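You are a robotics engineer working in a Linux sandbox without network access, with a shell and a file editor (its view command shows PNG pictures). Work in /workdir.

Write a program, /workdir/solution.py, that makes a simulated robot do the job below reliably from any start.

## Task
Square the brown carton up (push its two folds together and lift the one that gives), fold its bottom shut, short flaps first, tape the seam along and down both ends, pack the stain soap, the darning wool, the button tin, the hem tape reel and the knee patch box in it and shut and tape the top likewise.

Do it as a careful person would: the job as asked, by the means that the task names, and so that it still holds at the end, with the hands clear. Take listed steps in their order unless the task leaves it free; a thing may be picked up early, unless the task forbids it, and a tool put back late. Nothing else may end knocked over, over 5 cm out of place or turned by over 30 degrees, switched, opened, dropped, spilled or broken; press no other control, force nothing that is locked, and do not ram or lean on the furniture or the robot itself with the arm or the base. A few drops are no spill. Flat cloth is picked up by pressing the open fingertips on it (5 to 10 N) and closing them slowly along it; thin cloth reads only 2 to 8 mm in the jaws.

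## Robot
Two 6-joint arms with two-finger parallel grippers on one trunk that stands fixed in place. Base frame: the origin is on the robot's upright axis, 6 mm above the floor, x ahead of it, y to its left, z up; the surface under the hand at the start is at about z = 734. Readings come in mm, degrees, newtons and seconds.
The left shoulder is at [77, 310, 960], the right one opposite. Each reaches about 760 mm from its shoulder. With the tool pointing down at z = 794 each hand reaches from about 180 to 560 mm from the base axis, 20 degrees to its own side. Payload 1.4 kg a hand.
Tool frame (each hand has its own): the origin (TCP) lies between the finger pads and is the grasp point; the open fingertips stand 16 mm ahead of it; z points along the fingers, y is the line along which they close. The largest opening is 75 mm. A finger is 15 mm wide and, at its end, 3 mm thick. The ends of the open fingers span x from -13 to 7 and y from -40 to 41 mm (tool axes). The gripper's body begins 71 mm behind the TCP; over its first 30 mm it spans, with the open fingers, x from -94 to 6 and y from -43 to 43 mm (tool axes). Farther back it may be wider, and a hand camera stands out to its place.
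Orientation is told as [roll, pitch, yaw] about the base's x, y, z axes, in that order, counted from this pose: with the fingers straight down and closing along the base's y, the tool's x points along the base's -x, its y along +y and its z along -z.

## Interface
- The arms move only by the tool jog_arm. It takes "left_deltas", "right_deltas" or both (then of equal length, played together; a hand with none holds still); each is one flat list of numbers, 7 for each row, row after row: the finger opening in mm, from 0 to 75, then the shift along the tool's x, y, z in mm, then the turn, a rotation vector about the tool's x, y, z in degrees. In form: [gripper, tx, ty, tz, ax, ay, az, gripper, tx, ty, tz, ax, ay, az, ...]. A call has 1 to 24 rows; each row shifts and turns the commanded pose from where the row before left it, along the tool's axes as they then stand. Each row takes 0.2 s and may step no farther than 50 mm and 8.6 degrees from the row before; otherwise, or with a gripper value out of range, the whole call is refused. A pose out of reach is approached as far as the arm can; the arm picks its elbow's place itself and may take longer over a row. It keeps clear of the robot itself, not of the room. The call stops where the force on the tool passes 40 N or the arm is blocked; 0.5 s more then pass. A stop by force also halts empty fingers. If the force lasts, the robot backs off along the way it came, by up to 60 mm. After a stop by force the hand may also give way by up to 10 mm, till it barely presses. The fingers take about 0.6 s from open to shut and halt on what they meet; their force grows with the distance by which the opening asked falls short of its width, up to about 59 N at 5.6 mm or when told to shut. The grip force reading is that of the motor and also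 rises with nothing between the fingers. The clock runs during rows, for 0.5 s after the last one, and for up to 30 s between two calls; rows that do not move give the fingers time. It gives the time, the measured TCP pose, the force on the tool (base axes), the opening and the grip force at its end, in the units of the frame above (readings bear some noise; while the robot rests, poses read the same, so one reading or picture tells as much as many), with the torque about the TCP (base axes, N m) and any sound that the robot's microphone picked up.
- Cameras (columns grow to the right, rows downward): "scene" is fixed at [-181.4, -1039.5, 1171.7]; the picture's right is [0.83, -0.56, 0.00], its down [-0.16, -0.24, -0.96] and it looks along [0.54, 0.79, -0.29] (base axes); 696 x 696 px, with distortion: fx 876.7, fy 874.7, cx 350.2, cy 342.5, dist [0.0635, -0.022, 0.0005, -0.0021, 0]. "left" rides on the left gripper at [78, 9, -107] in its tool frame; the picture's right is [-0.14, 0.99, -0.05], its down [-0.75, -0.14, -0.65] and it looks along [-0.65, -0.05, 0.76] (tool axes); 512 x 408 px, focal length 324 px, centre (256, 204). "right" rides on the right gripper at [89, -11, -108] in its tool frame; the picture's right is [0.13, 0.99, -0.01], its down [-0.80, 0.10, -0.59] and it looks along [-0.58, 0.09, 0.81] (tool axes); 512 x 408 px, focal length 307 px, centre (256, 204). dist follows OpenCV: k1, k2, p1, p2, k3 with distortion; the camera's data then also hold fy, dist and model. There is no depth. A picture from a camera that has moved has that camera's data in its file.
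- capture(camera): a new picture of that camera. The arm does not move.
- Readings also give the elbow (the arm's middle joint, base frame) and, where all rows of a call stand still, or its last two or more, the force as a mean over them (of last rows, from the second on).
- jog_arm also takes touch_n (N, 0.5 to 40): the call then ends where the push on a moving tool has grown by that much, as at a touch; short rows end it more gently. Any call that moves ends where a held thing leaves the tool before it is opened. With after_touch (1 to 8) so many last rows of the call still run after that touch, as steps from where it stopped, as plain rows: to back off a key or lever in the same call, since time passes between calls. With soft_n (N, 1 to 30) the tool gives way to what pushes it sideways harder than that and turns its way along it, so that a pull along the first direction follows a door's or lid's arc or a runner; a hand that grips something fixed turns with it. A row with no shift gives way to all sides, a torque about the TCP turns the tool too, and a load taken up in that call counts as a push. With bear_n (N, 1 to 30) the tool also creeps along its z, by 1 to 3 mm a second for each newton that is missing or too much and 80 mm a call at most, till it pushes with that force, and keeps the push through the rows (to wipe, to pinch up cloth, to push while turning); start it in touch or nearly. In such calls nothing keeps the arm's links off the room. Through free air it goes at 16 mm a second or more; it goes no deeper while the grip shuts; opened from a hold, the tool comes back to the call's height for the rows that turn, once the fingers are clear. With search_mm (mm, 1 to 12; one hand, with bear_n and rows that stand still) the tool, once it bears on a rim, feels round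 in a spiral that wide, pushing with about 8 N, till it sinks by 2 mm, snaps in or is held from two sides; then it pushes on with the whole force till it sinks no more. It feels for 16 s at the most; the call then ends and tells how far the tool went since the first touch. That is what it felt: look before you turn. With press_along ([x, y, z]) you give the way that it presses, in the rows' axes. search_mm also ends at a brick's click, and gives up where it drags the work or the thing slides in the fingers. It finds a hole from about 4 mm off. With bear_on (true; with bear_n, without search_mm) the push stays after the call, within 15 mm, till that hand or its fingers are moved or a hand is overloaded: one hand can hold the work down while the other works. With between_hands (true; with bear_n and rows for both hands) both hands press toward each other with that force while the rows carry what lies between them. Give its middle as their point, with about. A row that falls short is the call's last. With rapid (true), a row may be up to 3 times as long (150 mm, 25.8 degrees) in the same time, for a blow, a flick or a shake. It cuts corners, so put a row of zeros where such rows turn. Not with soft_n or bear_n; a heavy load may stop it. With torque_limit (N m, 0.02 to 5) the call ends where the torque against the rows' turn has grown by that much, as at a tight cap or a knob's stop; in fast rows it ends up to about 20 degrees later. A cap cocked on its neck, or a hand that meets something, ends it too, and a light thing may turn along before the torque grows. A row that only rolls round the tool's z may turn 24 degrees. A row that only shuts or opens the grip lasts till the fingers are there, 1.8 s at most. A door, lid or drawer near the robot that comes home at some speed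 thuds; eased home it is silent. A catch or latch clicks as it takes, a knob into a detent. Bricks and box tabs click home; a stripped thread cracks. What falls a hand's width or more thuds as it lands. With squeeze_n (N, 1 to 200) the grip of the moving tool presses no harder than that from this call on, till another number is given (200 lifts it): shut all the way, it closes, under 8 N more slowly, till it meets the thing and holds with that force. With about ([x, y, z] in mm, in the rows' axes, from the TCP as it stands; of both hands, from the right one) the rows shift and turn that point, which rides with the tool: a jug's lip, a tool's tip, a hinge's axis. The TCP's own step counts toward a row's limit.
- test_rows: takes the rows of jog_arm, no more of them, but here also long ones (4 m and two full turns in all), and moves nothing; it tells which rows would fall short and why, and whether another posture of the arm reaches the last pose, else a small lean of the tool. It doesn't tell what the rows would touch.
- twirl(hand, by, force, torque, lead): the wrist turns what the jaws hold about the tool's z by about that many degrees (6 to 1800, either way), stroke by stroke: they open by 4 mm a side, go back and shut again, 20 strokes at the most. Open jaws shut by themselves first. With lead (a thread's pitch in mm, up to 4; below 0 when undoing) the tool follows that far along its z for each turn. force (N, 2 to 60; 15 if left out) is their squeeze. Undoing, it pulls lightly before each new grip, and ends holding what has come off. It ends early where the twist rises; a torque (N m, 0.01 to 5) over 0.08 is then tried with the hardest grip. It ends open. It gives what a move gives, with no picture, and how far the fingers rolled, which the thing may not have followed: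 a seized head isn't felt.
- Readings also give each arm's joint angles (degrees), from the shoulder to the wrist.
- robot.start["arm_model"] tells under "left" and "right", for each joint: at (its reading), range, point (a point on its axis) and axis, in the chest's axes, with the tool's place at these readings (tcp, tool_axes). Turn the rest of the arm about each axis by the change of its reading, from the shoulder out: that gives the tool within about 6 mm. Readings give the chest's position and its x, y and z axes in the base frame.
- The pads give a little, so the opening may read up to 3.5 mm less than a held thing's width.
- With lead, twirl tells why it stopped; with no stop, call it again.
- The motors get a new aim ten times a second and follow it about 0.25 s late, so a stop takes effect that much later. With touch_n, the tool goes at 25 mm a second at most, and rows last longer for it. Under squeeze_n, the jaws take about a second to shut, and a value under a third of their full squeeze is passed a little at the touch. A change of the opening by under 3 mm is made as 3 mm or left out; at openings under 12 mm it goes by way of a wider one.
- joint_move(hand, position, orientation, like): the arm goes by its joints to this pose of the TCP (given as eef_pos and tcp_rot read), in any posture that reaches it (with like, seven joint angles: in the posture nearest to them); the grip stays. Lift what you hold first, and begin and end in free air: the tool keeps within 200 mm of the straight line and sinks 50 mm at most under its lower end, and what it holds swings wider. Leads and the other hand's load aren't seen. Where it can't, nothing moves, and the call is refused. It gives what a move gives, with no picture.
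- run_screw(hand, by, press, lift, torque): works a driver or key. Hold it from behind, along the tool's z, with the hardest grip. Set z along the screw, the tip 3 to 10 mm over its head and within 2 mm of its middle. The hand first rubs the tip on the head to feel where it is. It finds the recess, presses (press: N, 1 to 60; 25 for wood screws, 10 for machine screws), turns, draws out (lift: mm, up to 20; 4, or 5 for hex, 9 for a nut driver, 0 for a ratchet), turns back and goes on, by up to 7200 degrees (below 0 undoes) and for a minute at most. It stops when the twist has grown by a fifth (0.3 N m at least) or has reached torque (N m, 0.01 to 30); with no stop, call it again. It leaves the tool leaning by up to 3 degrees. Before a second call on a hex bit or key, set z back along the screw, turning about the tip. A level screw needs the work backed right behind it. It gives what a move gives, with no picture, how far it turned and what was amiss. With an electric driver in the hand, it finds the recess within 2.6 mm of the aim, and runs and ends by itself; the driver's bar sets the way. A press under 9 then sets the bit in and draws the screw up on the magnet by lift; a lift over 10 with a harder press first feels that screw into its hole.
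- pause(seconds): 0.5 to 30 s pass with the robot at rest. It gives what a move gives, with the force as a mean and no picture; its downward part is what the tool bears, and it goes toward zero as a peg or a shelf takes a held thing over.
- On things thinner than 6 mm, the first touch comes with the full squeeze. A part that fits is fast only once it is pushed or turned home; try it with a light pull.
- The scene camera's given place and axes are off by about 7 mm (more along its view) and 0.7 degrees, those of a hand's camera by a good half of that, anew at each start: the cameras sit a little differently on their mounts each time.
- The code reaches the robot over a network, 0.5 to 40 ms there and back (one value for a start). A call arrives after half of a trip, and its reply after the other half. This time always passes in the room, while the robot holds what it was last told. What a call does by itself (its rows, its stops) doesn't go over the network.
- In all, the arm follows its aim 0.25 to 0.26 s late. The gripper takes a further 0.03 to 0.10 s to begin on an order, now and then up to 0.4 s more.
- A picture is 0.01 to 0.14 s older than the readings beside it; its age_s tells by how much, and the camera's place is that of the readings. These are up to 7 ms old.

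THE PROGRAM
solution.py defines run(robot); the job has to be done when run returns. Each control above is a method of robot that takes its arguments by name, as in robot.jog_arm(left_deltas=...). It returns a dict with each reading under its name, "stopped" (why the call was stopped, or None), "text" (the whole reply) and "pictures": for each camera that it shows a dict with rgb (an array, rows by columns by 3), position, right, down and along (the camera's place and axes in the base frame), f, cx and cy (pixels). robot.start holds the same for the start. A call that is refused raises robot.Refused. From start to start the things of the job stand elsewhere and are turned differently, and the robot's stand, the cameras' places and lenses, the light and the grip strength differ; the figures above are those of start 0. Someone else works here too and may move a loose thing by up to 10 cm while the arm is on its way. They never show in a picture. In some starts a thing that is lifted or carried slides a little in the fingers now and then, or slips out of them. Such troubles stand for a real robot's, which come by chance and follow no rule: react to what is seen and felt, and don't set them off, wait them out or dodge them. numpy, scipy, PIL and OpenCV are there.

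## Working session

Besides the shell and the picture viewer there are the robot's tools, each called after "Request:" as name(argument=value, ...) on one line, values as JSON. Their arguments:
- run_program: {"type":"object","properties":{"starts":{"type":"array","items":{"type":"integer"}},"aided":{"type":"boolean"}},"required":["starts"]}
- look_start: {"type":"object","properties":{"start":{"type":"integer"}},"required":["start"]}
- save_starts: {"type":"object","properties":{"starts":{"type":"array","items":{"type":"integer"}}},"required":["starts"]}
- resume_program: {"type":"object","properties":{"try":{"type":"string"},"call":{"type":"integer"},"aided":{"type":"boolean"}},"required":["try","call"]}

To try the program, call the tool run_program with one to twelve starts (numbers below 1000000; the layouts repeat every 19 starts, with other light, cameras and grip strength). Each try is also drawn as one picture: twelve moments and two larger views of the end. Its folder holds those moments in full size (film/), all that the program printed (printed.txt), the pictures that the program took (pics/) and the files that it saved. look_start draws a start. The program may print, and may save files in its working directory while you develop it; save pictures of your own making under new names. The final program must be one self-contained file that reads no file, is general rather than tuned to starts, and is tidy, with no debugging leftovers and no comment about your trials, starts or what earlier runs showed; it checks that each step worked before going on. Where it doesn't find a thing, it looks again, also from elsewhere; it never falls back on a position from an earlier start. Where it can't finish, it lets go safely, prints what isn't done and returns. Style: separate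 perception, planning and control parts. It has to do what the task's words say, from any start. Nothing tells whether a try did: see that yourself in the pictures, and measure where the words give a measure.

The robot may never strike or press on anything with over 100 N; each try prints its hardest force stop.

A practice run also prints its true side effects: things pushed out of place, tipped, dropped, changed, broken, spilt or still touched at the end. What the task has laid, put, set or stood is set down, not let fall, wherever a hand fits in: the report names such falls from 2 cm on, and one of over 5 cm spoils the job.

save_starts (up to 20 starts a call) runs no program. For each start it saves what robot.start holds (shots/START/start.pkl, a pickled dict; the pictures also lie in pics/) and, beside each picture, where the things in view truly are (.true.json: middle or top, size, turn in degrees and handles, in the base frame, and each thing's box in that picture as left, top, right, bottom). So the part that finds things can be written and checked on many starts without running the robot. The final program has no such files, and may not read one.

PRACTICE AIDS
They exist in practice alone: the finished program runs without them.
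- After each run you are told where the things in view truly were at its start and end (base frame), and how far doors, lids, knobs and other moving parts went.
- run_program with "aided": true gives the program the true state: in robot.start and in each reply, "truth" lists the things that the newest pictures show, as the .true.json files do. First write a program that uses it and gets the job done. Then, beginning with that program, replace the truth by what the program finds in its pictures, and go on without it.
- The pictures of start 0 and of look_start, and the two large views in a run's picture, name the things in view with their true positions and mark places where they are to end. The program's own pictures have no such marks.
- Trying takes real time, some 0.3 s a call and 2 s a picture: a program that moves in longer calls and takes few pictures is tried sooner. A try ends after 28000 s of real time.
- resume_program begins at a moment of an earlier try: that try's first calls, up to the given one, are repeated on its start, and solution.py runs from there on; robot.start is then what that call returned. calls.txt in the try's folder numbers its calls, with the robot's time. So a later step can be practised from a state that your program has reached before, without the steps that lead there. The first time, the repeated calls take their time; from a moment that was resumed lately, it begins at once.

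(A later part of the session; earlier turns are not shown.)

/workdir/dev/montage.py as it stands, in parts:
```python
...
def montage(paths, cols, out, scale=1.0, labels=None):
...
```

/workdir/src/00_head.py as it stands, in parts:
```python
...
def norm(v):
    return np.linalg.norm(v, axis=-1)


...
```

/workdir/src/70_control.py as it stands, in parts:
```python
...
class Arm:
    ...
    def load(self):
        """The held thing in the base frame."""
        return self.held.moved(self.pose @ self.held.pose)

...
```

View /workdir/view/far123.png

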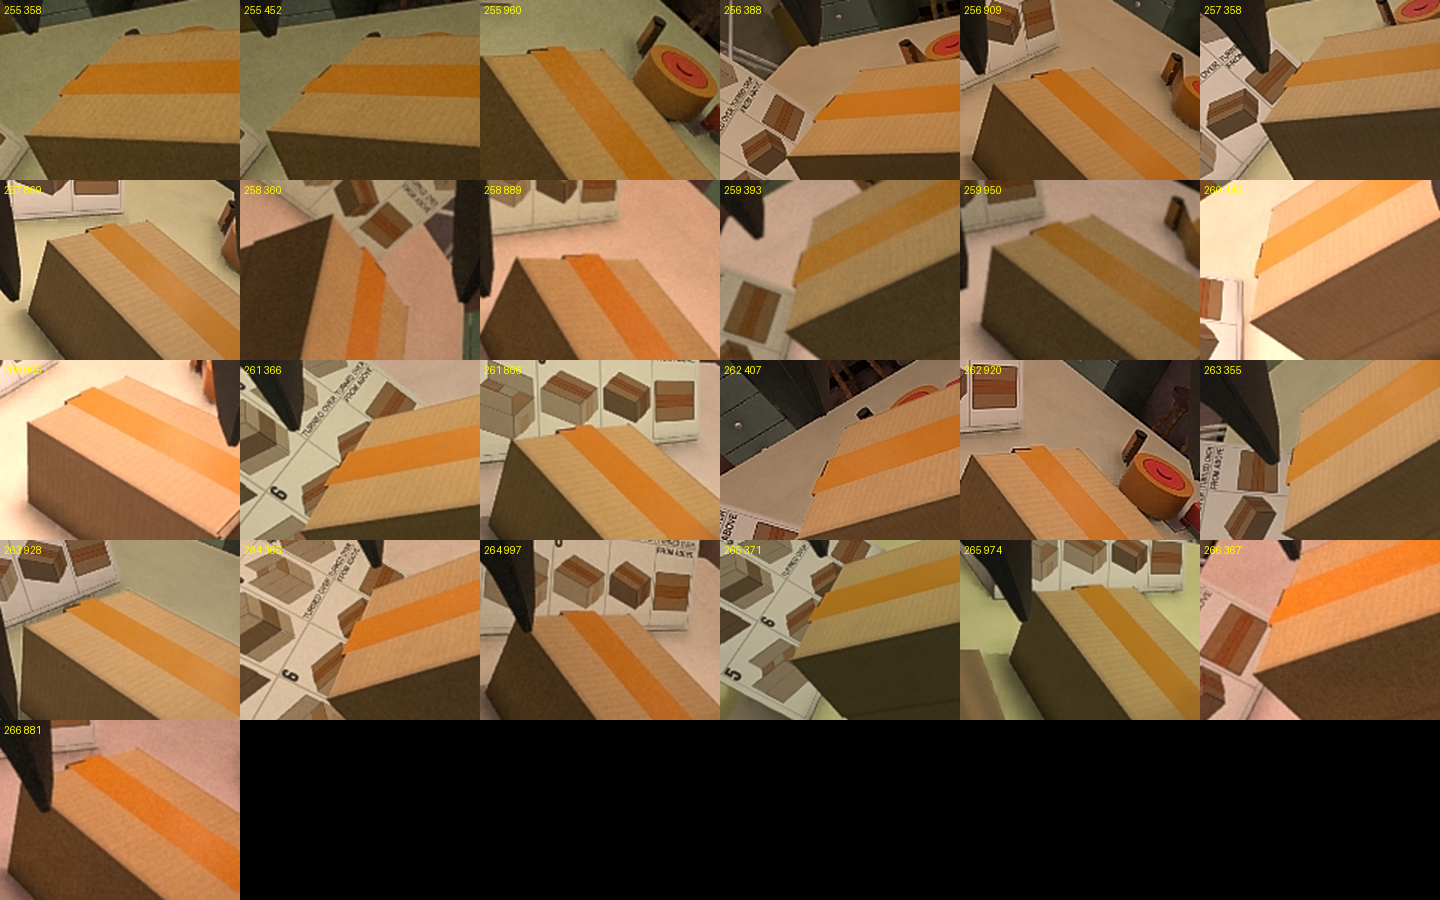

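View /workdir/view/near123.png

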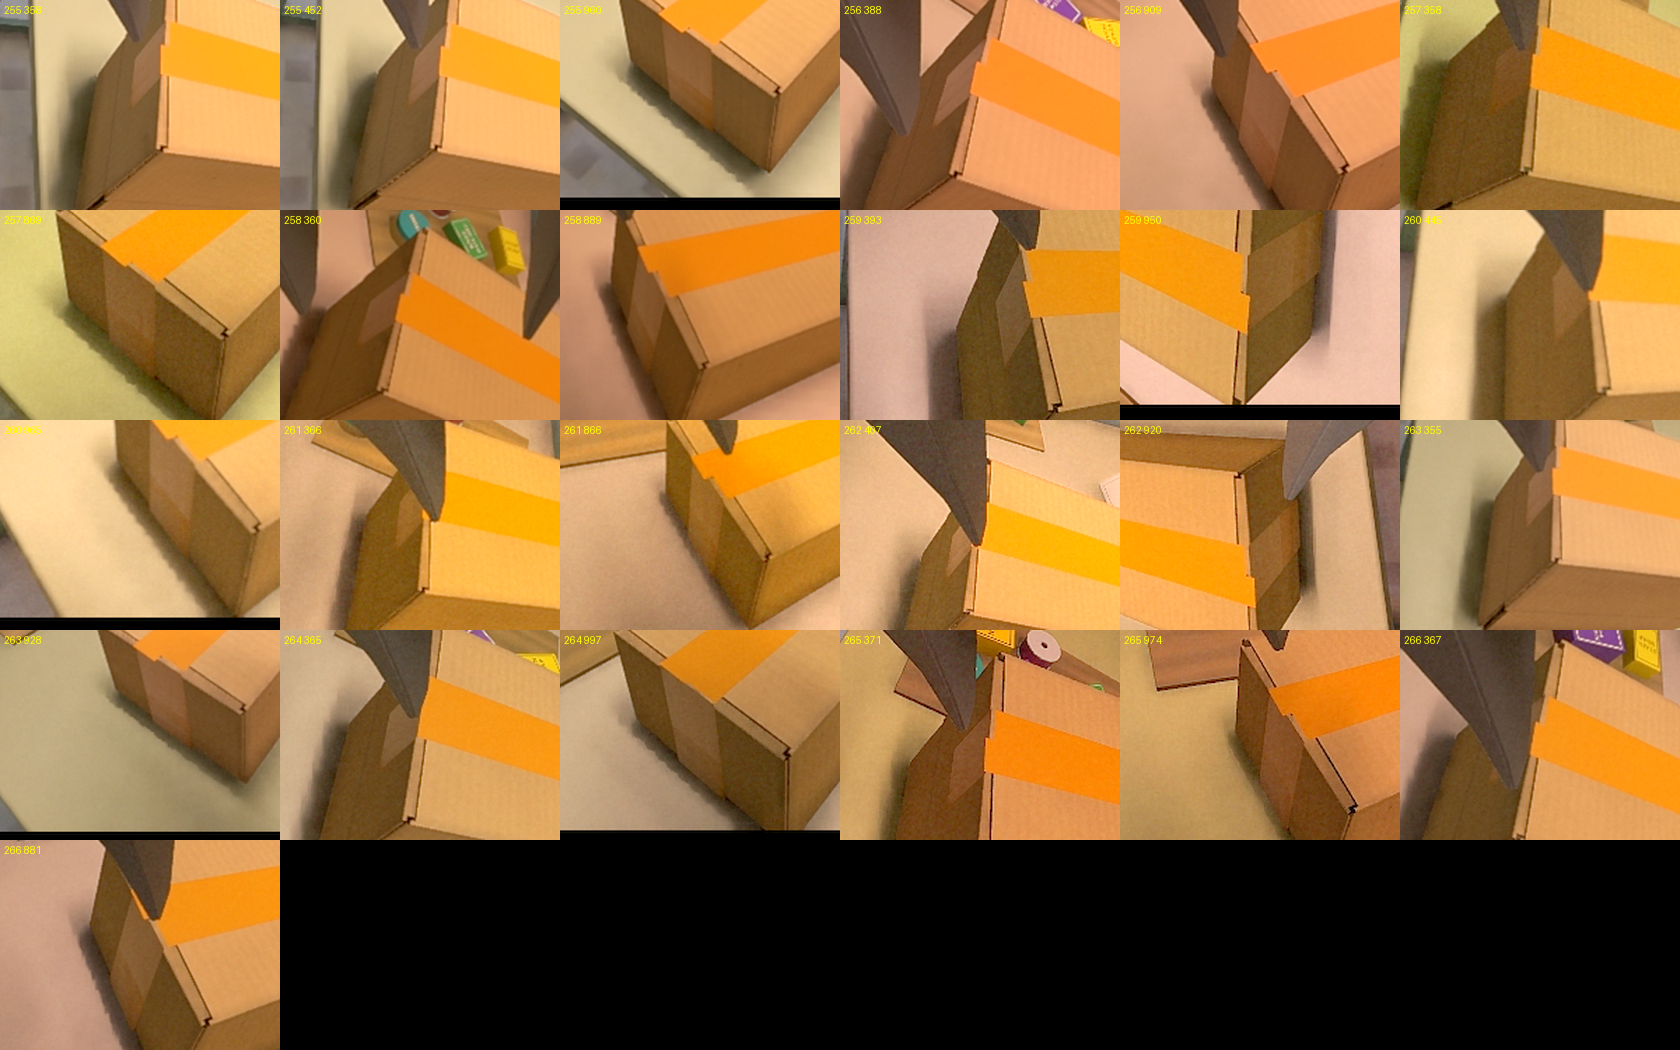

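View /workdir/runs/123_start264/film.png

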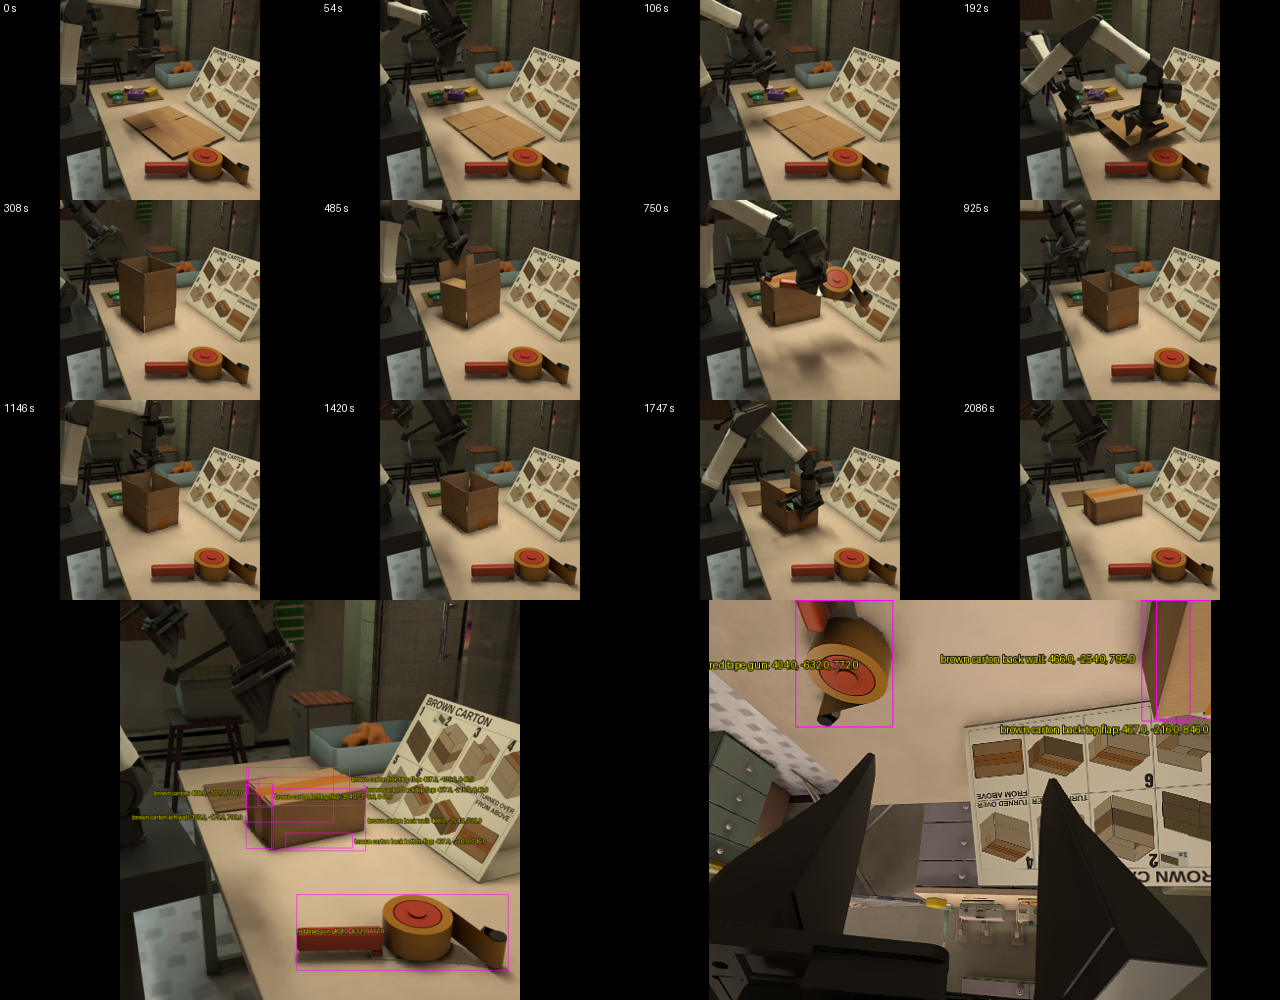

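View /workdir/runs/123_start265/film.png

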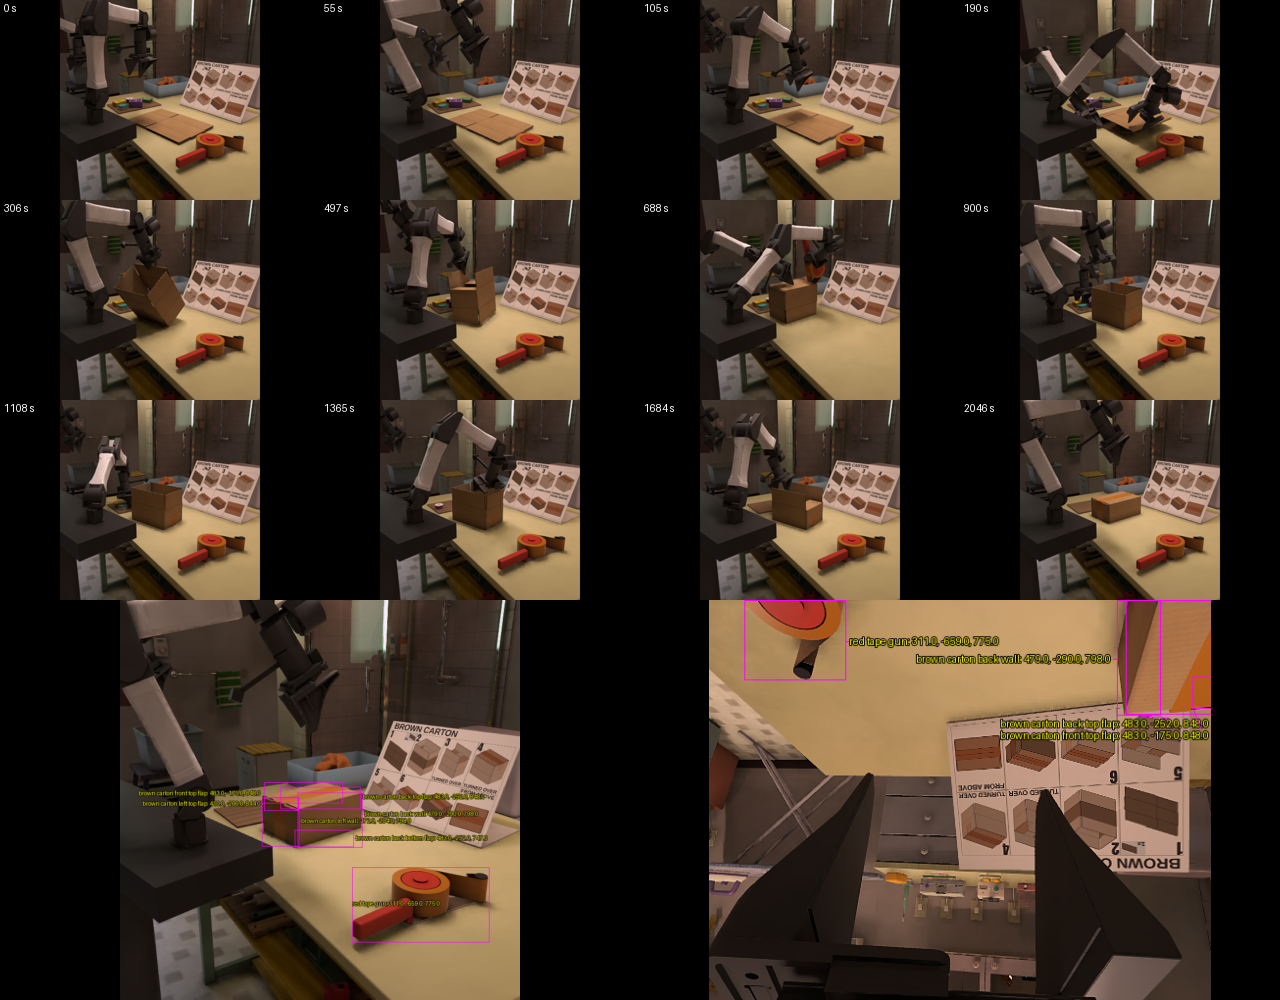

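```bash
cd /workdir && cat src/82_things.py src/90_job.py
```

```text
# ============================================================== control: taking and laying down

def steadying(arm):
    """The level push that makes up for what the tool lacks of its aim."""
    return at_most(arm.spring(arm.miss * (1 - Z)), 2) * (1 - Z)


def take(bench, thing, pick):
    """Centre the open fingers over a thing by the hand's own camera, bring them down round it, grip and lift."""
    arm, closing = bench.arms[pick.hand], axis(pick.way[0], 'y') * (1 - Z)
    bench.go(arm.hand, pick.way[-1], pick.opening)
    off = place(bench.glance(thing, arm.hand).pose @ pick.grip) - place(thing.pose @ pick.grip)
    way = shift(.8 * closing * (closing @ off)) @ pick.way
    bench.move(arm.hand, way[-2:0:-1], pace=8, rest=1)
    bench.move(arm.hand, push=steadying(arm), rows=2)
    bench.move(arm.hand, way[0], pace=6, rest=1)
    bench.move(arm.hand, push=at_most(arm.push + arm.spring(arm.miss), 3), rows=2)
    if arm.miss[2] < -9 or norm(arm.miss[:2]) > 10:
        raise Trouble(f'the fingers did not get round the {thing.name}')
    bench.scene.unsettled.add(thing.name)
    arm.pinching = True
    bench.move(arm.hand, opening=0, push=0 * Z, rows=4, rest=4, squeeze_n=thing.squeeze)
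    if abs(arm.gap - thing.width) > 7:
        if thing.boxy and abs(arm.gap - thing.tipped_over.width) < 4:       # it lies on another side than it seemed
            bench.scene.things[thing.name] = thing.tipped_over
        raise Trouble(f'the fingers missed the {thing.name}')
    arm.pinching = False
    arm.held = thing.moved(shift(place(inv(arm.pose) @ arm.aim) * (1 - Y)) @ inv(pick.grip))
    for share in (.5, 1):
        arm.weight = share * thing.weight
        bench.move(arm.hand, between(*way[:2], share / 4), rows=2)
    bench.move(arm.hand, way[1:])


def lay_down(bench, arm, way, opening):
    """Follow the way backward till the held thing bears on what lies under it, let go and come out again."""
    bench.go(arm.hand, way[-1])
    bench.move(arm.hand, way[-2:0:-1], pace=8)
    steady = steadying(arm)
    bench.move(arm.hand, way[0], push=steady, pace=5)
    arm.weight = 0
    bench.move(arm.hand, push=steady - 3.5 * Z, rows=3, rest=1)
    if arm.miss[2] < -18:
        arm.weight = arm.held.weight
        bench.move(arm.hand, way[1:], push=0 * Z)
        raise Trouble(f'the {arm.held.name} met something on its way down')
    bench.scene.things[arm.held.name] = arm.held.moved(level(arm.load.pose))
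    bench.scene.unsettled.discard(arm.held.name)
    bench.move(arm.hand, shift(-arm.miss * Z) @ way[0], push=steady, rows=2)
    arm.held = None
    bench.move(arm.hand, opening=opening, rows=1, rest=4)
    bench.move(arm.hand, way[1:], push=0 * Z, pace=8)


def put_back(bench, arm):
    """Lay what a hand holds where it was taken from."""
    for _ in range(3):
        if arm.held:
            try:
                bench.check_grip(arm)
                lay_down(bench, arm, plan_putting_back(bench.scene, arm.hand, arm.held), wide_opening(arm.held))
            except Trouble as trouble:
                print(f'Setback: {trouble}.')
                bench.back_off([arm.hand])


def empty_the_hands(bench):
    for arm in bench.arms.values():
        put_back(bench, arm)
        if arm.held:
            raise Trouble(f'the {arm.held.name} could not be laid down')


# ============================================================== control: taping

class Strip:
    """One strip of tape, as the gun's roller lays it."""

    def __init__(self, bench):
        self.bench, self.arm, self.lid = bench, bench.right, bench.scene.carton.lid
        self.skew = plan_skew(bench.scene, inv(self.arm.held.pose))[0]
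        self.bias = np.zeros(3)     # makes up for what drags the roller off its way
        self.rips = 0               # how often the tape was heard to unwind before it parted
        self.laid_to = np.zeros(3)  # where the roller was at the last of these
        self.arm.point = apply(self.arm.held.pose, ROLLER)

    @property
    def running(self):
        """Whether the tape was heard to unwind since it last parted; it parts and takes anew across older tape."""
        return self.bench.heard.rfind('rip') > self.bench.heard.rfind('snap')

    @property
    def roller(self):
        return apply(inv(self.lid), self.arm.tip)

    def roll_along(self, *course):
        arm, axes = self.arm, self.lid[:3, :3]
        for roll in course:
            outward = axes @ (Z if roll.up > 5 else X * np.sign(roll.along))
            drawing = 0 if roll.draw is None else 2.3 * axes @ vec(cos(roll.draw), 0, sin(roll.draw))
            self.bench.move('right', hand_at(self.lid, roll, self.skew, arm.held),
                            push=drawing - roll.press * outward + self.bias, pace=5, rows=2)
            rips = self.bench.heard.partition('snap')[0].count('rip')
            if rips != self.rips:
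                self.rips, self.laid_to = rips, self.roller
            beyond = outward * (arm.miss @ outward) * (roll.press > 0)
            self.bias = at_most(.85 * self.bias + .6 * arm.spring(arm.miss - beyond), 3)
            if roll.press > 6:      # the roller feels where the carton truly is
                self.lid = shift(-at_most(.7 * beyond, 3)) @ self.lid


def hold_the_long_flaps(bench):
    carton = bench.scene.carton
    tool, opening = plan_straddle(bench.scene)
    angles = np.linspace(min(carton.upper[1], carton.upper[3]), 90, 6)
    shut = carton.folded(range(4), 90)
    bench.approach(shut, left=(tool(angles[0], 25), min(opening(angles[0]) + 15, 75)))
    bench.move('left', tool(angles[0]), pace=6)
    if norm(bench.left.miss) > 22:
        raise Trouble('the fingers did not get onto the long flaps')
    bench.move('left', tool(angles[1:]), opening(angles[1:]), fading(-Z, 3, 6, 9, 12, 14), pace=4, rows=3)
    bench.move('left', push=-19 * Z, rows=3)
    if bench.left.miss[2] < -30:
        raise Trouble('the long flaps do not lie flat')
    bench.scene.adopt(shut)


def hold_against(bench, along):
    """The left hand, bearing on the lid, pushes this hard along the seam to take up the roller's push."""
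    down = 19 - max(along, 0)       # its wrist bears no more
    bench.move('left', push=along * axis(bench.scene.carton.lid, 'x') - down * Z, rows=2)


def tape_the_far_end(bench):
    """Roll up the far end, harder each time, till the tape takes; gives the strip."""
    for harder in (0, 2, 4):
        strip = Strip(bench)
        strip.roll_along(*ONTO_FAR_END)
        hold_against(bench, -2 - harder)
        bench.heard = ''
        for roll in UP_FAR_END:
            if roll.up < -25 or strip.running:
                strip.roll_along(roll._replace(press=roll.press + harder))
        hold_against(bench, 0)
        if strip.running:
            return strip
        strip.roll_along(READY)
        bench.check_grip(bench.right)
    raise Trouble('the tape does not take on the far end')


def climb_onto_the_lid(bench, strip):
    """Round the far corner; if the roller slips off it, the carton stands nearer than it seemed."""
    for _ in range(3):
        for roll in ROUND_CORNER + ONTO_LID:
            strip.roll_along(roll)
            if roll.press and (bench.right.miss[2] > 14 or norm(bench.right.miss) > 26):
                break
        else:
            return
        strip.lid, strip.bias = strip.lid @ shift(12, 0, 3), 0 * Z
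    raise Trouble('the roller did not get onto the lid')


def tape_the_lid(bench, strip):
    """Round the corner and along the seam; the left hand steps aside once the roller holds the flaps."""
    lid, bench.heard = bench.scene.carton.lid, ''
    climb_onto_the_lid(bench, strip)
    if not strip.running:
        raise Trouble('the tape parted too soon')
    bench.move('left', push=0 * Z, rows=3)
    bench.move('left', shift(15 * (Z + axis(lid, 'x') - axis(lid, 'y'))) @ bench.left.aim, rows=3)
    bench.move('left', shift(18 * Z + np.outer((45, 0), axis(lid, 'x'))) @ beside_seam(lid), 0)
    bench.move('left', beside_seam(lid), pace=5)
    bench.move('left', push=-19 * Z, rows=4)
    for roll in ALONG_SEAM:     # pressed beyond the lid's end, the roller would plunge
        strip.roll_along(roll if strip.roller[0] < 99 else roll._replace(press=0))


def tape_the_near_end(bench, strip):
    """Round the corner, down the end, harder where no tape comes off, and tilt the gun till its blade cuts."""
    strip.roll_along(*ONTO_NEAR_END)
    harder = 0
    hold_against(bench, 2)
    for roll in DOWN_NEAR_END:
        strip.roll_along(roll._replace(press=roll.press + harder))
        if strip.laid_to[2] - strip.roller[2] > 23 and 'snap' not in bench.heard:
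            harder += 1.5
            strip.roll_along(roll._replace(press=roll.press + harder))
    for roll in CUTTING:
        strip.roll_along(roll)
        if not strip.running:
            break
    strip.roll_along(roll._replace(along=142, press=0, draw=None), *AWAY)
    if strip.laid_to[2] > -27 or 'snap' not in bench.heard:
        raise Trouble('the tape was not heard to run down the near end and to part there')


def take_the_gun(bench):
    """Take it where it lies; it is to go back to its first place, unless someone has moved it from there."""
    scene, gun = bench.scene, bench.scene.things[GUN]
    if scene.gun_at_rest is None or GUN not in scene.unsettled and apart(gun, scene.gun_at_rest) > 45:
        scene.gun_at_rest = gun
    way = plan_way_up(scene, 'right', gun, gun.pose @ GUN_GRIP)
    take(bench, gun, Pick('right', way, GUN_GRIP, wide_opening(gun)))
    scene.things[GUN] = scene.gun_at_rest


def bring_the_gun(bench):
    """Carry the gun to the far end; if it slips or slides far in the fingers, lay it back and take it anew."""
    scene, right = bench.scene, bench.right
    for tried in range(4):
        try:
            bench.locate(GUN)
            bench.pursue(take_the_gun)
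            bench.go('right', hand_at(scene.carton.lid, READY, plan_skew(scene)[0], right.held))
            if (bench.check_grip(right) or tried) and sits_well(right.held):
                return
            print('Setback: the gun does not sit well in the fingers.')
        except Trouble as trouble:
            print(f'Setback: {trouble}.')
            bench.back_off(['right'])
        put_back(bench, right)
        if right.held or not bench.left.push.any():
            break
    raise Trouble('the gun was not brought to the carton')


def tape_the_seam(bench):
    """Hold the flaps down, take the gun, tape, and lay the gun back at its place."""
    scene = bench.scene
    hold_the_long_flaps(bench)
    try:
        bring_the_gun(bench)
        strip = tape_the_far_end(bench)
        tape_the_lid(bench, strip)
        tape_the_near_end(bench, strip)
    finally:
        scene.doubts = [scene.carton, scene.carton.folded(LONG, SPRUNG_BACK)]
        bench.back_off()
        put_back(bench, bench.right)


# ============================================================== control: packing

def fetch(bench, thing):
    """Take a thing with the right hand; where that would be a strain, first bring it to a handier place."""
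    scene, tilt = bench.scene, stowing_tilt(thing)
    pick = plan_pick(scene, 'right', thing, tilt)
    if pick and (not pick.strained or thing.name in scene.offered):
        scene.offered.discard(thing.name)
        scene.picked_at[thing.name].append(place(thing.pose))
        take(bench, thing, pick)
    else:
        scene.offered.add(thing.name)
        pick, way = plan_handing_on(scene, thing, tilt)
        take(bench, thing, pick)
        lay_down(bench, bench.arms[pick.hand], way, wide_opening(thing))


def stow(bench):
    """Lay what the right hand holds at its place in the carton."""
    scene, right, name = bench.scene, bench.right, bench.right.held.name
    bench.go('right', plan_stowing(scene, right.held)[-1])
    bench.check_grip(right)
    scene.carton = set_down(bench.glance(scene.carton, 'right', within=18), scene.floor)
    lay_down(bench, right, plan_stowing(scene, right.held), right.held.width + 8)
    with suppress(Trouble):     # the walls may hide it, but it was felt to rest at its place
        bench.locate(name)


def pack(bench, name):
    """Bring one of the goods a step nearer to its place in the carton."""
    if bench.left.held:
        put_back(bench, bench.left)
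    elif bench.right.held:
        stow(bench)
    elif not bench.scene.packed(bench.locate(name)):
        fetch(bench, bench.scene.things[name])


def take_stock(bench):
    """Find the carton anew, and the goods that lie outside it."""
    bench.watch()
    held = [arm.held.name for arm in bench.arms.values() if arm.held]
    for name in GOODS:
        if name not in held and not bench.scene.holds(bench.scene.things[name]):
            with suppress(Trouble):
                bench.locate(name)
# ============================================================== the job

def square_up(bench):
    bench.until(lambda carton: carton.corner > 77, open_the_carton, tries=7)
    bench.until(lambda carton: carton.pose[2, 2] > .9, stand_the_carton_up)


def bring_to(bench, x, y, yaw):
    def there(carton):
        return norm(place(carton.pose)[:2] - (x, y)) < 22 and abs(wrap(heading(carton.pose) - yaw, 180)) < 8

    if not there(bench.scene.carton):
        empty_the_hands(bench)
        bench.until(there, slide_the_carton, x, y, yaw)


def line_up_for_taping(bench):
    """Slide the carton to where the gun gets along its seam; after each try, a little more skew will do."""
    for least in (4, 4, 2, 0, -3, -5, -7):
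        if plan_skew(bench.scene)[1] > least:
            return
        bench.attempt(slide_the_carton, *plan_taping_place(bench.scene))
    raise Trouble('the carton does not stand where it can be taped')


def fold_shut(bench):
    scene = bench.scene
    for _ in range(3):
        for k in SHORT:
            bring_to(bench, *scene.sideways)
            bench.until(lambda carton, k=k: carton.upper[k] > 60, fold_a_short_flap, k)
        for k in reversed(SHORT):
            bring_to(bench, *scene.sideways)
            bench.attempt(crease_a_short_flap, k)
            bench.until(lambda carton, k=k: carton.upper[k] > 80, crease_a_short_flap, k)
        line_up_for_taping(bench)
        for k in LONG:
            bench.until(lambda carton, k=k: carton.upper[k] > 17, break_a_long_crease, k)
        bench.attempt(fold_the_long_flaps)
        if min(scene.carton.upper) > 35:
            return
    raise Trouble('the long flaps do not fold')


def tape(bench):
    for _ in range(4):
        if plan_skew(bench.scene)[1] < -9:
            bench.attempt(shift_the_carton)
        drawn = bench.attempt(tape_the_seam)
        empty_the_hands(bench)
        if drawn and bench.scene.carton.taped:
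            return
    raise Trouble('the tape does not hold')


def turn_over(bench):
    scene = bench.scene
    bench.until(lambda carton: carton.pose[2, 2] < -.9, turn_the_carton_over)
    scene.carton = scene.carton.other_end()


def try_to_pack(bench, name, done):
    scene = bench.scene
    for _ in range(7):
        if done(scene.things[name]) and not (bench.left.held or bench.right.held):
            return
        try:
            bench.pursue(pack, name)
        except Trouble as trouble:
            print(f'Setback: {trouble}.')
            take_stock(bench)
            bring_to(bench, *scene.sideways)
    empty_the_hands(bench)


def pack_all(bench):
    """Layer by layer; what gives trouble has a second turn, when there is more room round it."""
    scene = bench.scene
    bring_to(bench, *scene.sideways)
    for layer in (GOODS[:3], GOODS[3:]):
        for done, name in product((scene.packed, scene.holds), layer):
            try_to_pack(bench, name, done)
        for name in layer:
            if not scene.holds(scene.things[name]):
                raise Trouble(f'the {name} is not in the carton')
    bench.watch()


STEPS = (('find the things', Bench.survey), ('square the carton up', square_up),
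         ('fold the bottom shut', fold_shut), ('tape the bottom', tape), ('turn the carton over', turn_over),
         ('pack the goods', pack_all), ('fold the top shut', fold_shut), ('tape the top', tape))


def run(robot):
    bench = Bench(robot)
    for k, (_, step) in enumerate(STEPS):
        try:
            step(bench)
        except Trouble as trouble:
            print(f"Not done: {', '.join(what for what, _ in STEPS[k:])} ({trouble}).")
            bench.back_off()
            with suppress(Trouble):
                empty_the_hands(bench)
            break
    else:
        print('The carton is packed and sealed.')
    for hand in HANDS:
        with suppress(Trouble):
            bench.park(hand)
```

```bash
cd /workdir && cmp solution.py old/solution_123.py && echo same && cat dev/montage.py && cat dev/pp.py && head -5 runs/123_start255/calls.txt && ls runs/123_start255 runs/123_start255/film && ls runs/123_start255/pics | wc -l
```

```text
same
import sys, numpy as np
from PIL import Image, ImageDraw
def montage(paths, cols, out, scale=1.0, labels=None):
    ims=[Image.open(p).convert('RGB') if isinstance(p,str) else p for p in paths]
    ims=[i.resize((int(i.width*scale),int(i.height*scale)),Image.LANCZOS) for i in ims]
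    w=max(i.width for i in ims);h=max(i.height for i in ims)
    rows=(len(ims)+cols-1)//cols
    M=Image.new('RGB',(w*cols,h*rows))
    for k,i in enumerate(ims):
        if labels: ImageDraw.Draw(i).text((4,4),str(labels[k]),fill=(255,255,0))
        M.paste(i,((k%cols)*w,(k//cols)*h))
    M.save(out)
if __name__=='__main__':
    out=sys.argv[1]; cols=int(sys.argv[2]); sc=float(sys.argv[3])
    montage(sys.argv[4:],cols,out,sc,[p[-28:] for p in sys.argv[4:]])
"""pp.py RUN_startN cols width first last : montage of the program's pictures"""
import sys,glob,os
sys.path.insert(0,'/workdir/dev')
from montage import *
d,c,w,a,b=sys.argv[1],*map(int,sys.argv[2:6])
fs=sorted(glob.glob('/workdir/runs/'+d+'/pics/*.png'),key=lambda f:int(os.path.basename(f).split('_')[0]))
fs=[f for f in fs if a<=int(os.path.basename(f).split('_')[0])<=b]
ims=[Image.open(f).rotate(180).resize((w,w*408//512),Image.LANCZOS) for f in fs]
montage(ims,c,'/workdir/view/a.png',1,[os.path.basename(f) for f in fs])
1 0.8 s joint_move
2 1.5 s joint_move
3 5.8 s jog_arm
4 10.2 s jog_arm
5 10.2 s capture
runs/123_start255:
calls.txt
film
film.png
pics
printed.txt
solution.py

runs/123_start255/film:
00_0s.png
01_57s.png
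02_113s.png
03_178s.png
04_280s.png
05_442s.png
06_689s.png
07_905s.png
08_1114s.png
09_1306s.png
10_1614s.png
11_1965s.png
354
```

```bash
cd /workdir && cat > dev/inside.py <<'EOF'
"""look into the packed carton, unaided runs: inside.py RUNGLOB"""
import sys,glob,os,json,numpy as np,cv2
sys.path.insert(0,'/workdir/dev')
from montage import *
ims=[];lab=[]
for d in sorted(glob.glob('/workdir/runs/'+sys.argv[1])):
    L=[l.split() for l in open(d+'/calls.txt') if l[0].isdigit()]
    cap=[int(l[0]) for l in L if l[3]=='capture']
    fs=sorted(glob.glob(d+'/pics/*.png'),key=lambda f:int(os.path.basename(f).split('_')[0]))[3:]
    got=[]
    for k,f in enumerate(fs):
        if cap[k]<len(L)-420: continue
        j=json.load(open(f[:-3]+'json'))
        p=np.array([440,-212,780])-j['position']
        if -p[2]/np.linalg.norm(p)<.88: continue
        u,v=[j['f']*(p@j[a])/(p@j['along'])+j[c] for a,c in(('right','cx'),('down','cy'))]
        if not(0<u<512 and 0<v<408): continue
        im=Image.open(f).convert('RGB');c=np.array(im.crop((u-130,v-110,u+130,v+110)))
        h=cv2.cvtColor(c,cv2.COLOR_RGB2HSV)
        n=((h[...,0]>40)&(h[...,0]<165)&(h[...,1]>70)&(h[...,2]>40)).sum()
        if n>500: got.append((cap[k],n,c))
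    print(d[-3:],[(a,b) for a,b,_ in got])
    for a,b,c in got[-2:]:
        c=(np.array(Image.fromarray(c).rotate(180).resize((290,245),Image.LANCZOS))/255)**.65
        ims.append(Image.fromarray(np.uint8(c*255)));lab.append('%s %d'%(d[-3:],a))
montage(ims,6,'/workdir/view/a.png',1,lab)
EOF
python3 dev/inside.py '123_*'; grep -n "sideways" src/20_things.py src/75_bench.py
```

```text
255 [(598, np.int64(12415)), (599, np.int64(12352)), (639, np.int64(1234)), (678, np.int64(2499)), (679, np.int64(2525)), (691, np.int64(579)), (731, np.int64(8917)), (732, np.int64(8880)), (744, np.int64(1055)), (824, np.int64(3618)), (865, np.int64(1746))]
256 [(544, np.int64(14627)), (545, np.int64(14644)), (555, np.int64(1090)), (585, np.int64(1457)), (624, np.int64(2544)), (625, np.int64(2603)), (636, np.int64(664)), (677, np.int64(7114)), (678, np.int64(7087)), (815, np.int64(2560))]
257 [(503, np.int64(12589)), (504, np.int64(12682)), (517, np.int64(593)), (546, np.int64(1292)), (584, np.int64(3754)), (585, np.int64(3721)), (596, np.int64(1183)), (598, np.int64(809)), (638, np.int64(7915)), (639, np.int64(7993)), (650, np.int64(1523)), (732, np.int64(3298)), (774, np.int64(3108))]
258 [(507, np.int64(8346)), (508, np.int64(8609)), (589, np.int64(2094)), (590, np.int64(1921)), (602, np.int64(592)), (640, np.int64(4296)), (641, np.int64(5598)), (776, np.int64(1420))]
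259 [(546, np.int64(13836)), (547, np.int64(12093)), (588, np.int64(902)), (626, np.int64(3118)), (627, np.int64(2914)), (639, np.int64(760)), (720, np.int64(9424)), (721, np.int64(9575)), (733, np.int64(830)), (813, np.int64(4646)), (859, np.int64(3335))]
260 [(592, np.int64(13857)), (593, np.int64(13837)), (638, np.int64(1001)), (677, np.int64(3628)), (678, np.int64(3658)), (690, np.int64(567)), (692, np.int64(501)), (732, np.int64(8278)), (733, np.int64(8287)), (745, np.int64(714)), (827, np.int64(5071)), (870, np.int64(4544))]
261 [(494, np.int64(2388)), (495, np.int64(2390)), (506, np.int64(699)), (536, np.int64(743)), (574, np.int64(2584)), (575, np.int64(2569)), (587, np.int64(520)), (589, np.int64(615)), (627, np.int64(4399)), (628, np.int64(4453)), (721, np.int64(2659)), (763, np.int64(2942))]
262 [(554, np.int64(12032)), (555, np.int64(12110)), (597, np.int64(669)), (635, np.int64(615)), (636, np.int64(617)), (653, np.int64(521)), (690, np.int64(9320)), (691, np.int64(9318)), (702, np.int64(738)), (827, np.int64(2117))]
263 [(559, np.int64(9054)), (560, np.int64(9448)), (605, np.int64(780)), (645, np.int64(1540)), (646, np.int64(1538)), (698, np.int64(5845)), (699, np.int64(5839)), (791, np.int64(2370)), (833, np.int64(1893))]
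264 [(600, np.int64(1683)), (665, np.int64(3844)), (666, np.int64(3777)), (716, np.int64(2579)), (717, np.int64(2536)), (728, np.int64(892)), (766, np.int64(8966)), (767, np.int64(9010)), (778, np.int64(685)), (860, np.int64(4031)), (901, np.int64(3676))]
265 [(568, np.int64(1732)), (569, np.int64(1734)), (579, np.int64(2330)), (609, np.int64(1399)), (628, np.int64(3561)), (629, np.int64(3491)), (730, np.int64(728)), (731, np.int64(747)), (869, np.int64(3172))]
266 [(516, np.int64(15359)), (517, np.int64(15357)), (559, np.int64(762)), (597, np.int64(1352)), (598, np.int64(1288)), (649, np.int64(9606)), (650, np.int64(9727)), (744, np.int64(4186)), (787, np.int64(2387))]
src/20_things.py:172:        self.sideways = 425, min(tray_side - 150, -212), -85
```

View /workdir/view/a.png

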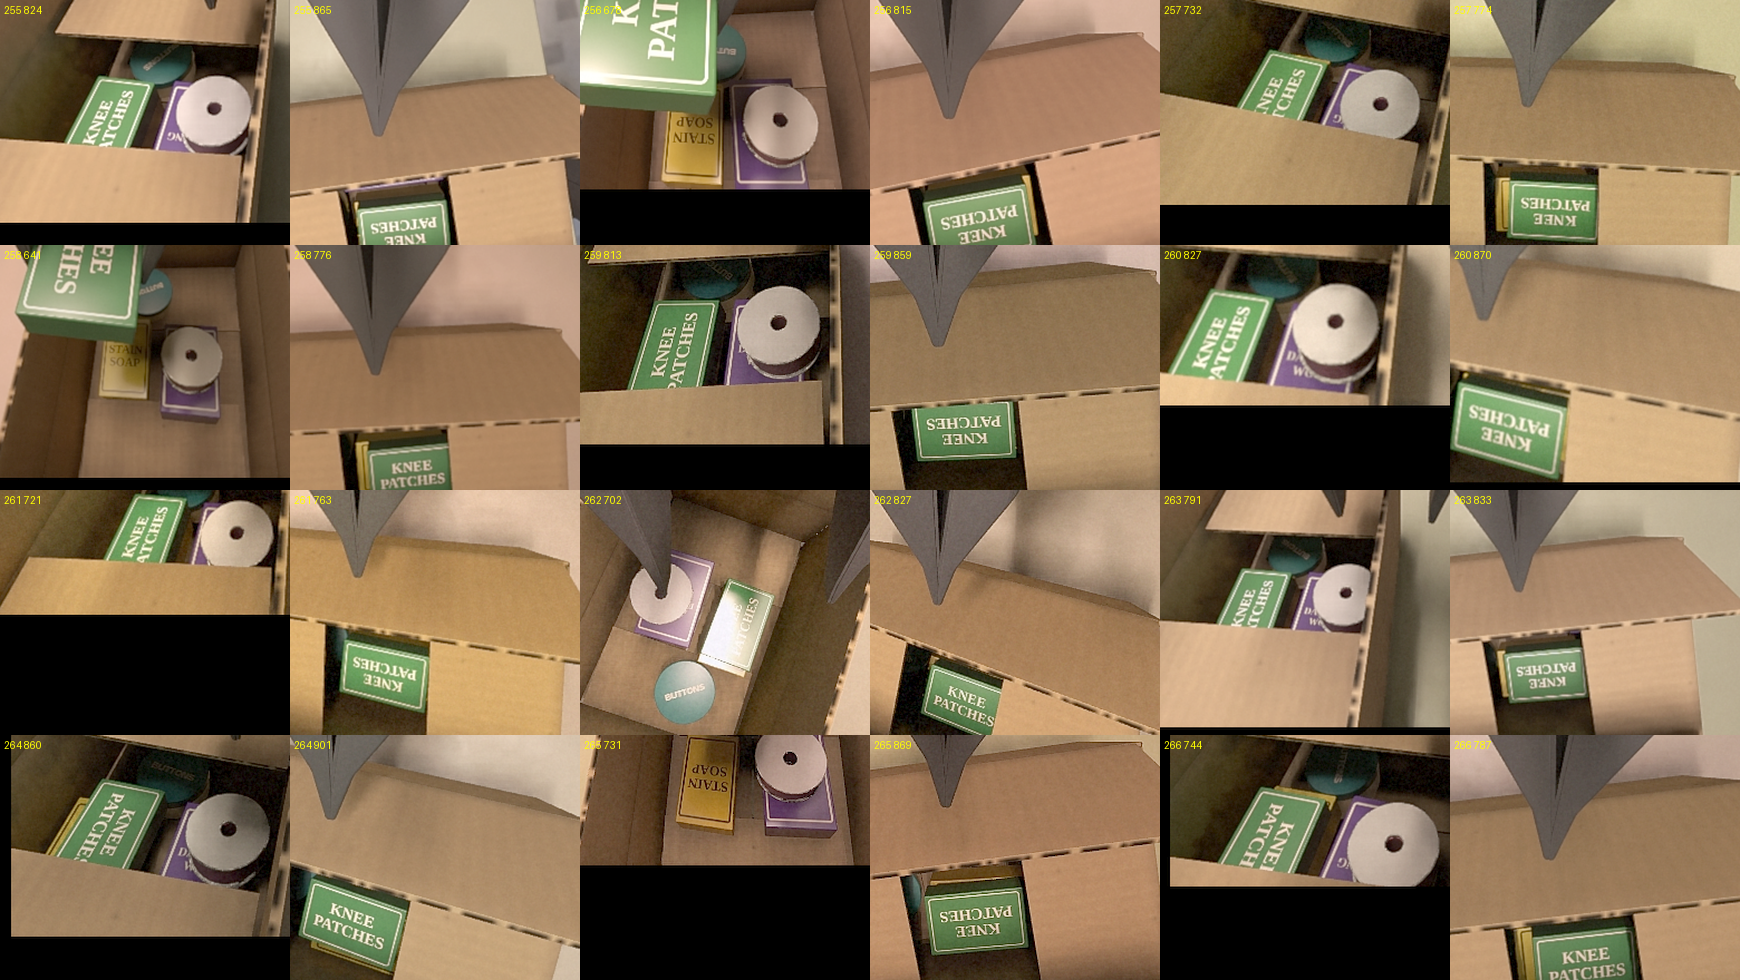

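```bash
cd /workdir && grep -n "^def \|^class \|^# ====" src/55_plans.py && sed -n '/planning: packing/,$p' src/55_plans.py
```

```text
1:# ============================================================== planning: looking
9:def room(scene, hand, opening, keep=WHOLE_FINGERS, without=None):
15:def settle(score, spread, start, what, at_least=-6, **search):
22:def pointing(azimuth, pitch, roll=0):
26:def unseen_space(hand):
31:def survey_postures(space, mount, start, count, seed):
52:def plan_look(space, mount, target, azimuth, elevation, distance, present):
68:def way_out(space, pose, direction, steps):
83:# ============================================================== planning: the carton
92:def plan_ledge(scene):
107:def plan_lift(scene):
122:def plan_squaring(scene):
160:def plan_standing(scene):
192:def fold_gap(angle):
196:def plan_fold(scene, k):
223:def tuck_gap(angle):
227:def plan_tuck(scene, k):
247:def plan_slide(scene, x, y, yaw):
278:def side_flaps(carton):
286:def plan_breaking(scene, k):
304:def plan_long_flap(scene, hand):
325:def axle_through(carton, height):
331:def plan_clamp(scene, hand, course, rolled, tilting, duty):
358:def plan_turning_over(scene):
376:def plan_shifting(scene, x, y, yaw):
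385:# ============================================================== planning: taping
410:def sits_well(held):
416:def gun_at(lid, roll, skew=(0, 0)):
423:def hand_at(lid, roll, skew, held):
429:def flat_skew(carton):
434:def taping_ease(scene, lids, skews, grip=GUN_GRIP):
443:def plan_skew(scene, grip=GUN_GRIP):
451:def plan_taping_place(scene):
466:def plan_straddle(scene):
492:def beside_seam(lid):
497:# ============================================================== planning: the goods
509:def grip_on(thing, tilt):
514:def wide_opening(thing):
518:def plan_way_up(scene, hand, thing, tool):
523:def resting(thing, lean, tip):
528:def plan_putting_back(scene, hand, held):
538:def stretch(hand, tools):
543:def among_goods(scene, hand, opening, thing, berth):
551:def failed_near(scene, thing, spot):
556:def plan_pick(scene, hand, thing, tilt=None):
588:def stowing_tilt(thing):
593:def plan_stowing(scene, held):
616:def plan_handing_on(scene, thing, tilt):
```

```bash
cd /workdir && sed -n 95,215p src/20_things.py; cat dev/off.py
```

```text
@dataclass(frozen=True)
class Thing:
    """A rigid thing; the goods are gripped across their y. A tipped box lies on its long side."""
    name: str
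    pose: np.ndarray
    tipped: bool = False

    @property
    def shape(self):
        return [block._replace(half=block.half[[0, 2, 1]]) if self.tipped else block for block in SHAPES[self.name]]

    @property
    def half(self):
        return np.max([block.half for block in self.shape], 0)

    @property
    def handle(self):
        return place(self.shape[0].pose)

    @property
    def round(self):
        return self.shape[0].drum

    @property
    def boxy(self):
        return self.name in GOODS and not self.round

    @property
    def width(self):
        return 2 * self.shape[0].half[1]

    @property
    def weight(self):
        return 4.4 if self.name == GUN else .5

    @property
    def squeeze(self):
        return 200 if self.name == GUN else 22

    @property
    def tipped_over(self):
        return replace(self, tipped=not self.tipped)

    def moved(self, pose):
        return replace(self, pose=pose)

    def blocks(self):
        return [block._replace(pose=self.pose @ block.pose) for block in self.shape]

    def balls(self):
        """Balls that roughly fill the thing."""
        balls = []
        for pose, half, _, drum in self.blocks():
            radius = min(half.min(), 14)
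            ring = np.arange(0, 360, 60)
            spots = np.r_[vec(cos(ring), sin(ring), 1), vec(sin(ring), cos(ring), -1)] if drum else CORNERS
            centres = apply(pose, np.unique((spots * (half - radius) / 2).round() * 2, axis=0))
            balls += [(*centre, radius) for centre in centres]
        return np.array(balls)


class Scene:
    """Where everything is believed to be, and where the work is done."""

    def __init__(self, floor, carton, things, palette=None):
        self.floor, self.carton, self.things, self.palette = floor, carton, things, palette
        self.doubts = []        # other ways in which the carton may stand, till it is seen again
        self.gun_at_rest = None
        self.offered = set()    # goods that the left hand has just been asked to pass on
        self.picked_at = defaultdict(list)      # where the right hand has gone for each of the goods
        self.unsettled = set()  # things on which fingers have closed, and that have not been set down since
        far = max(570, corners_of(carton.blocks())[:, 0].max()) + 70
        self.backdrop = Block(shift(far, 0, floor) @ turn('y', 25) @ shift(200, 0, 0), vec(200, 900, 330))
        tray_side = corners_of(things[TRAY].blocks())[:, 1].min()
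        line = min(tray_side - 110, -170)
        self.sideways = 425, min(tray_side - 150, -212), -85
        self.upturned = 445, line, -13

    def blocks(self, without=None):
        """All but the carton."""
        bodies = [thing for name, thing in self.things.items() if name != without] + self.doubts
        return [self.backdrop] + [block for body in bodies for block in body.blocks()]

    def screens(self, without=CARTON):
        """The solid parts that may hide something from a camera."""
        return [block for body in (self.carton, *self.things.values()) for block in body.blocks()
                if block.paint and body.name not in (without, TRAY)]

    def adopt(self, carton):
        """Take the carton to be like this; what it holds has gone with it."""
        for thing in list(filter(self.holds, self.things.values())):
            self.things[thing.name] = thing.moved(carton.pose @ inv(self.carton.pose) @ thing.pose)
        self.carton, self.doubts = carton, []

    def standing(self, carton, x, y, yaw):
        """The carton upright on the table at that place."""
        carton = carton.moved(shift(x, y, 0) @ turn('z', yaw))
        return carton.moved(shift(0, 0, self.floor - corners_of(carton.blocks())[:, 2].min()) @ carton.pose)

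    def resting(self, thing):
        """The thing level on the table, or on the tray, the carton's bottom or packed goods if it is over them."""
        def within(body, half):
            return (np.abs(apply(inv(level(body.pose)), place(thing.pose)))[:2] < half[:2]).all()

        tray = self.things[TRAY]
        rise = 2 * max(tray.half[2] * within(tray, tray.half), BOARD * within(self.carton, vec(LENGTH, WIDTH) / 2))
        tops = [other.pose[2, 3] + other.half[2] for other in self.things.values()
                if other.name != thing.name and self.holds(other) and within(other, other.half + 14)]
        return thing.moved(level(thing.pose, max([self.floor + rise, *tops]) + thing.half[2]))

    def holds(self, thing):
        return (np.abs(apply(inv(self.carton.pose), place(thing.pose))) < vec(LENGTH, WIDTH, HEIGHT) / 2).all()

    def packed(self, thing):
        """Whether it has been set down in the carton, where the short flaps pass it."""
        balls = thing.balls()
        flaps = [self.carton.flap_block(k, angle) for k in SHORT for angle in range(80, 141, 5)]
        passed = (block_distance(balls[:, :3], flaps) > balls[:, 3] - 4).all()
        return passed and self.holds(thing) and thing.name not in self.unsettled
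"""rebuild views of an unaided run from its pictures (lag unknown)"""
from st import *
from lab import ts
import json,os
from PIL import Image
class Off:
    def __init__(s,run):
        s.d='/workdir/runs/'+run+'/pics/';s.fs=sorted(glob.glob(s.d+'*.png'),key=lambda f:int(os.path.basename(f).split('_')[0]))
        S=pickle.load(open('/workdir/shots/%s/start.pkl'%run.split('start')[1],'rb'));s.arms={h:Arm(h,S) for h in HANDS}
        V=[s.view(f) for f in s.fs[3:31]];c='/tmp/off_%s.pkl'%run
        if os.path.exists(c): e,s.scene=pickle.load(open(c,'rb'))
        else:
            e=calibrate(V);s.scene=find_scene([v.corrected(e[v.hand]) for v in V]);pickle.dump((e,s.scene),open(c,'wb'))
        for h in HANDS: s.arms[h].correct(e[h])
    def view(s,f,gap=75):
        if isinstance(f,int): f=glob.glob(s.d+'%03d_*.png'%f)[0]
        h=f.split('_')[-1][:-4];a=s.arms[h];p=json.load(open(f[:-3]+'json'))
        q=true_joints(h,told_joints(h,told_pose(p)@inv(a.told_mount)),np.zeros(6))
        return View(h,np.array(Image.open(f).convert('RGB')),p['f'],vec(p['cx'],p['cy'])-.5,q,a.mount,gap,forward(h,q)@a.mount)
```

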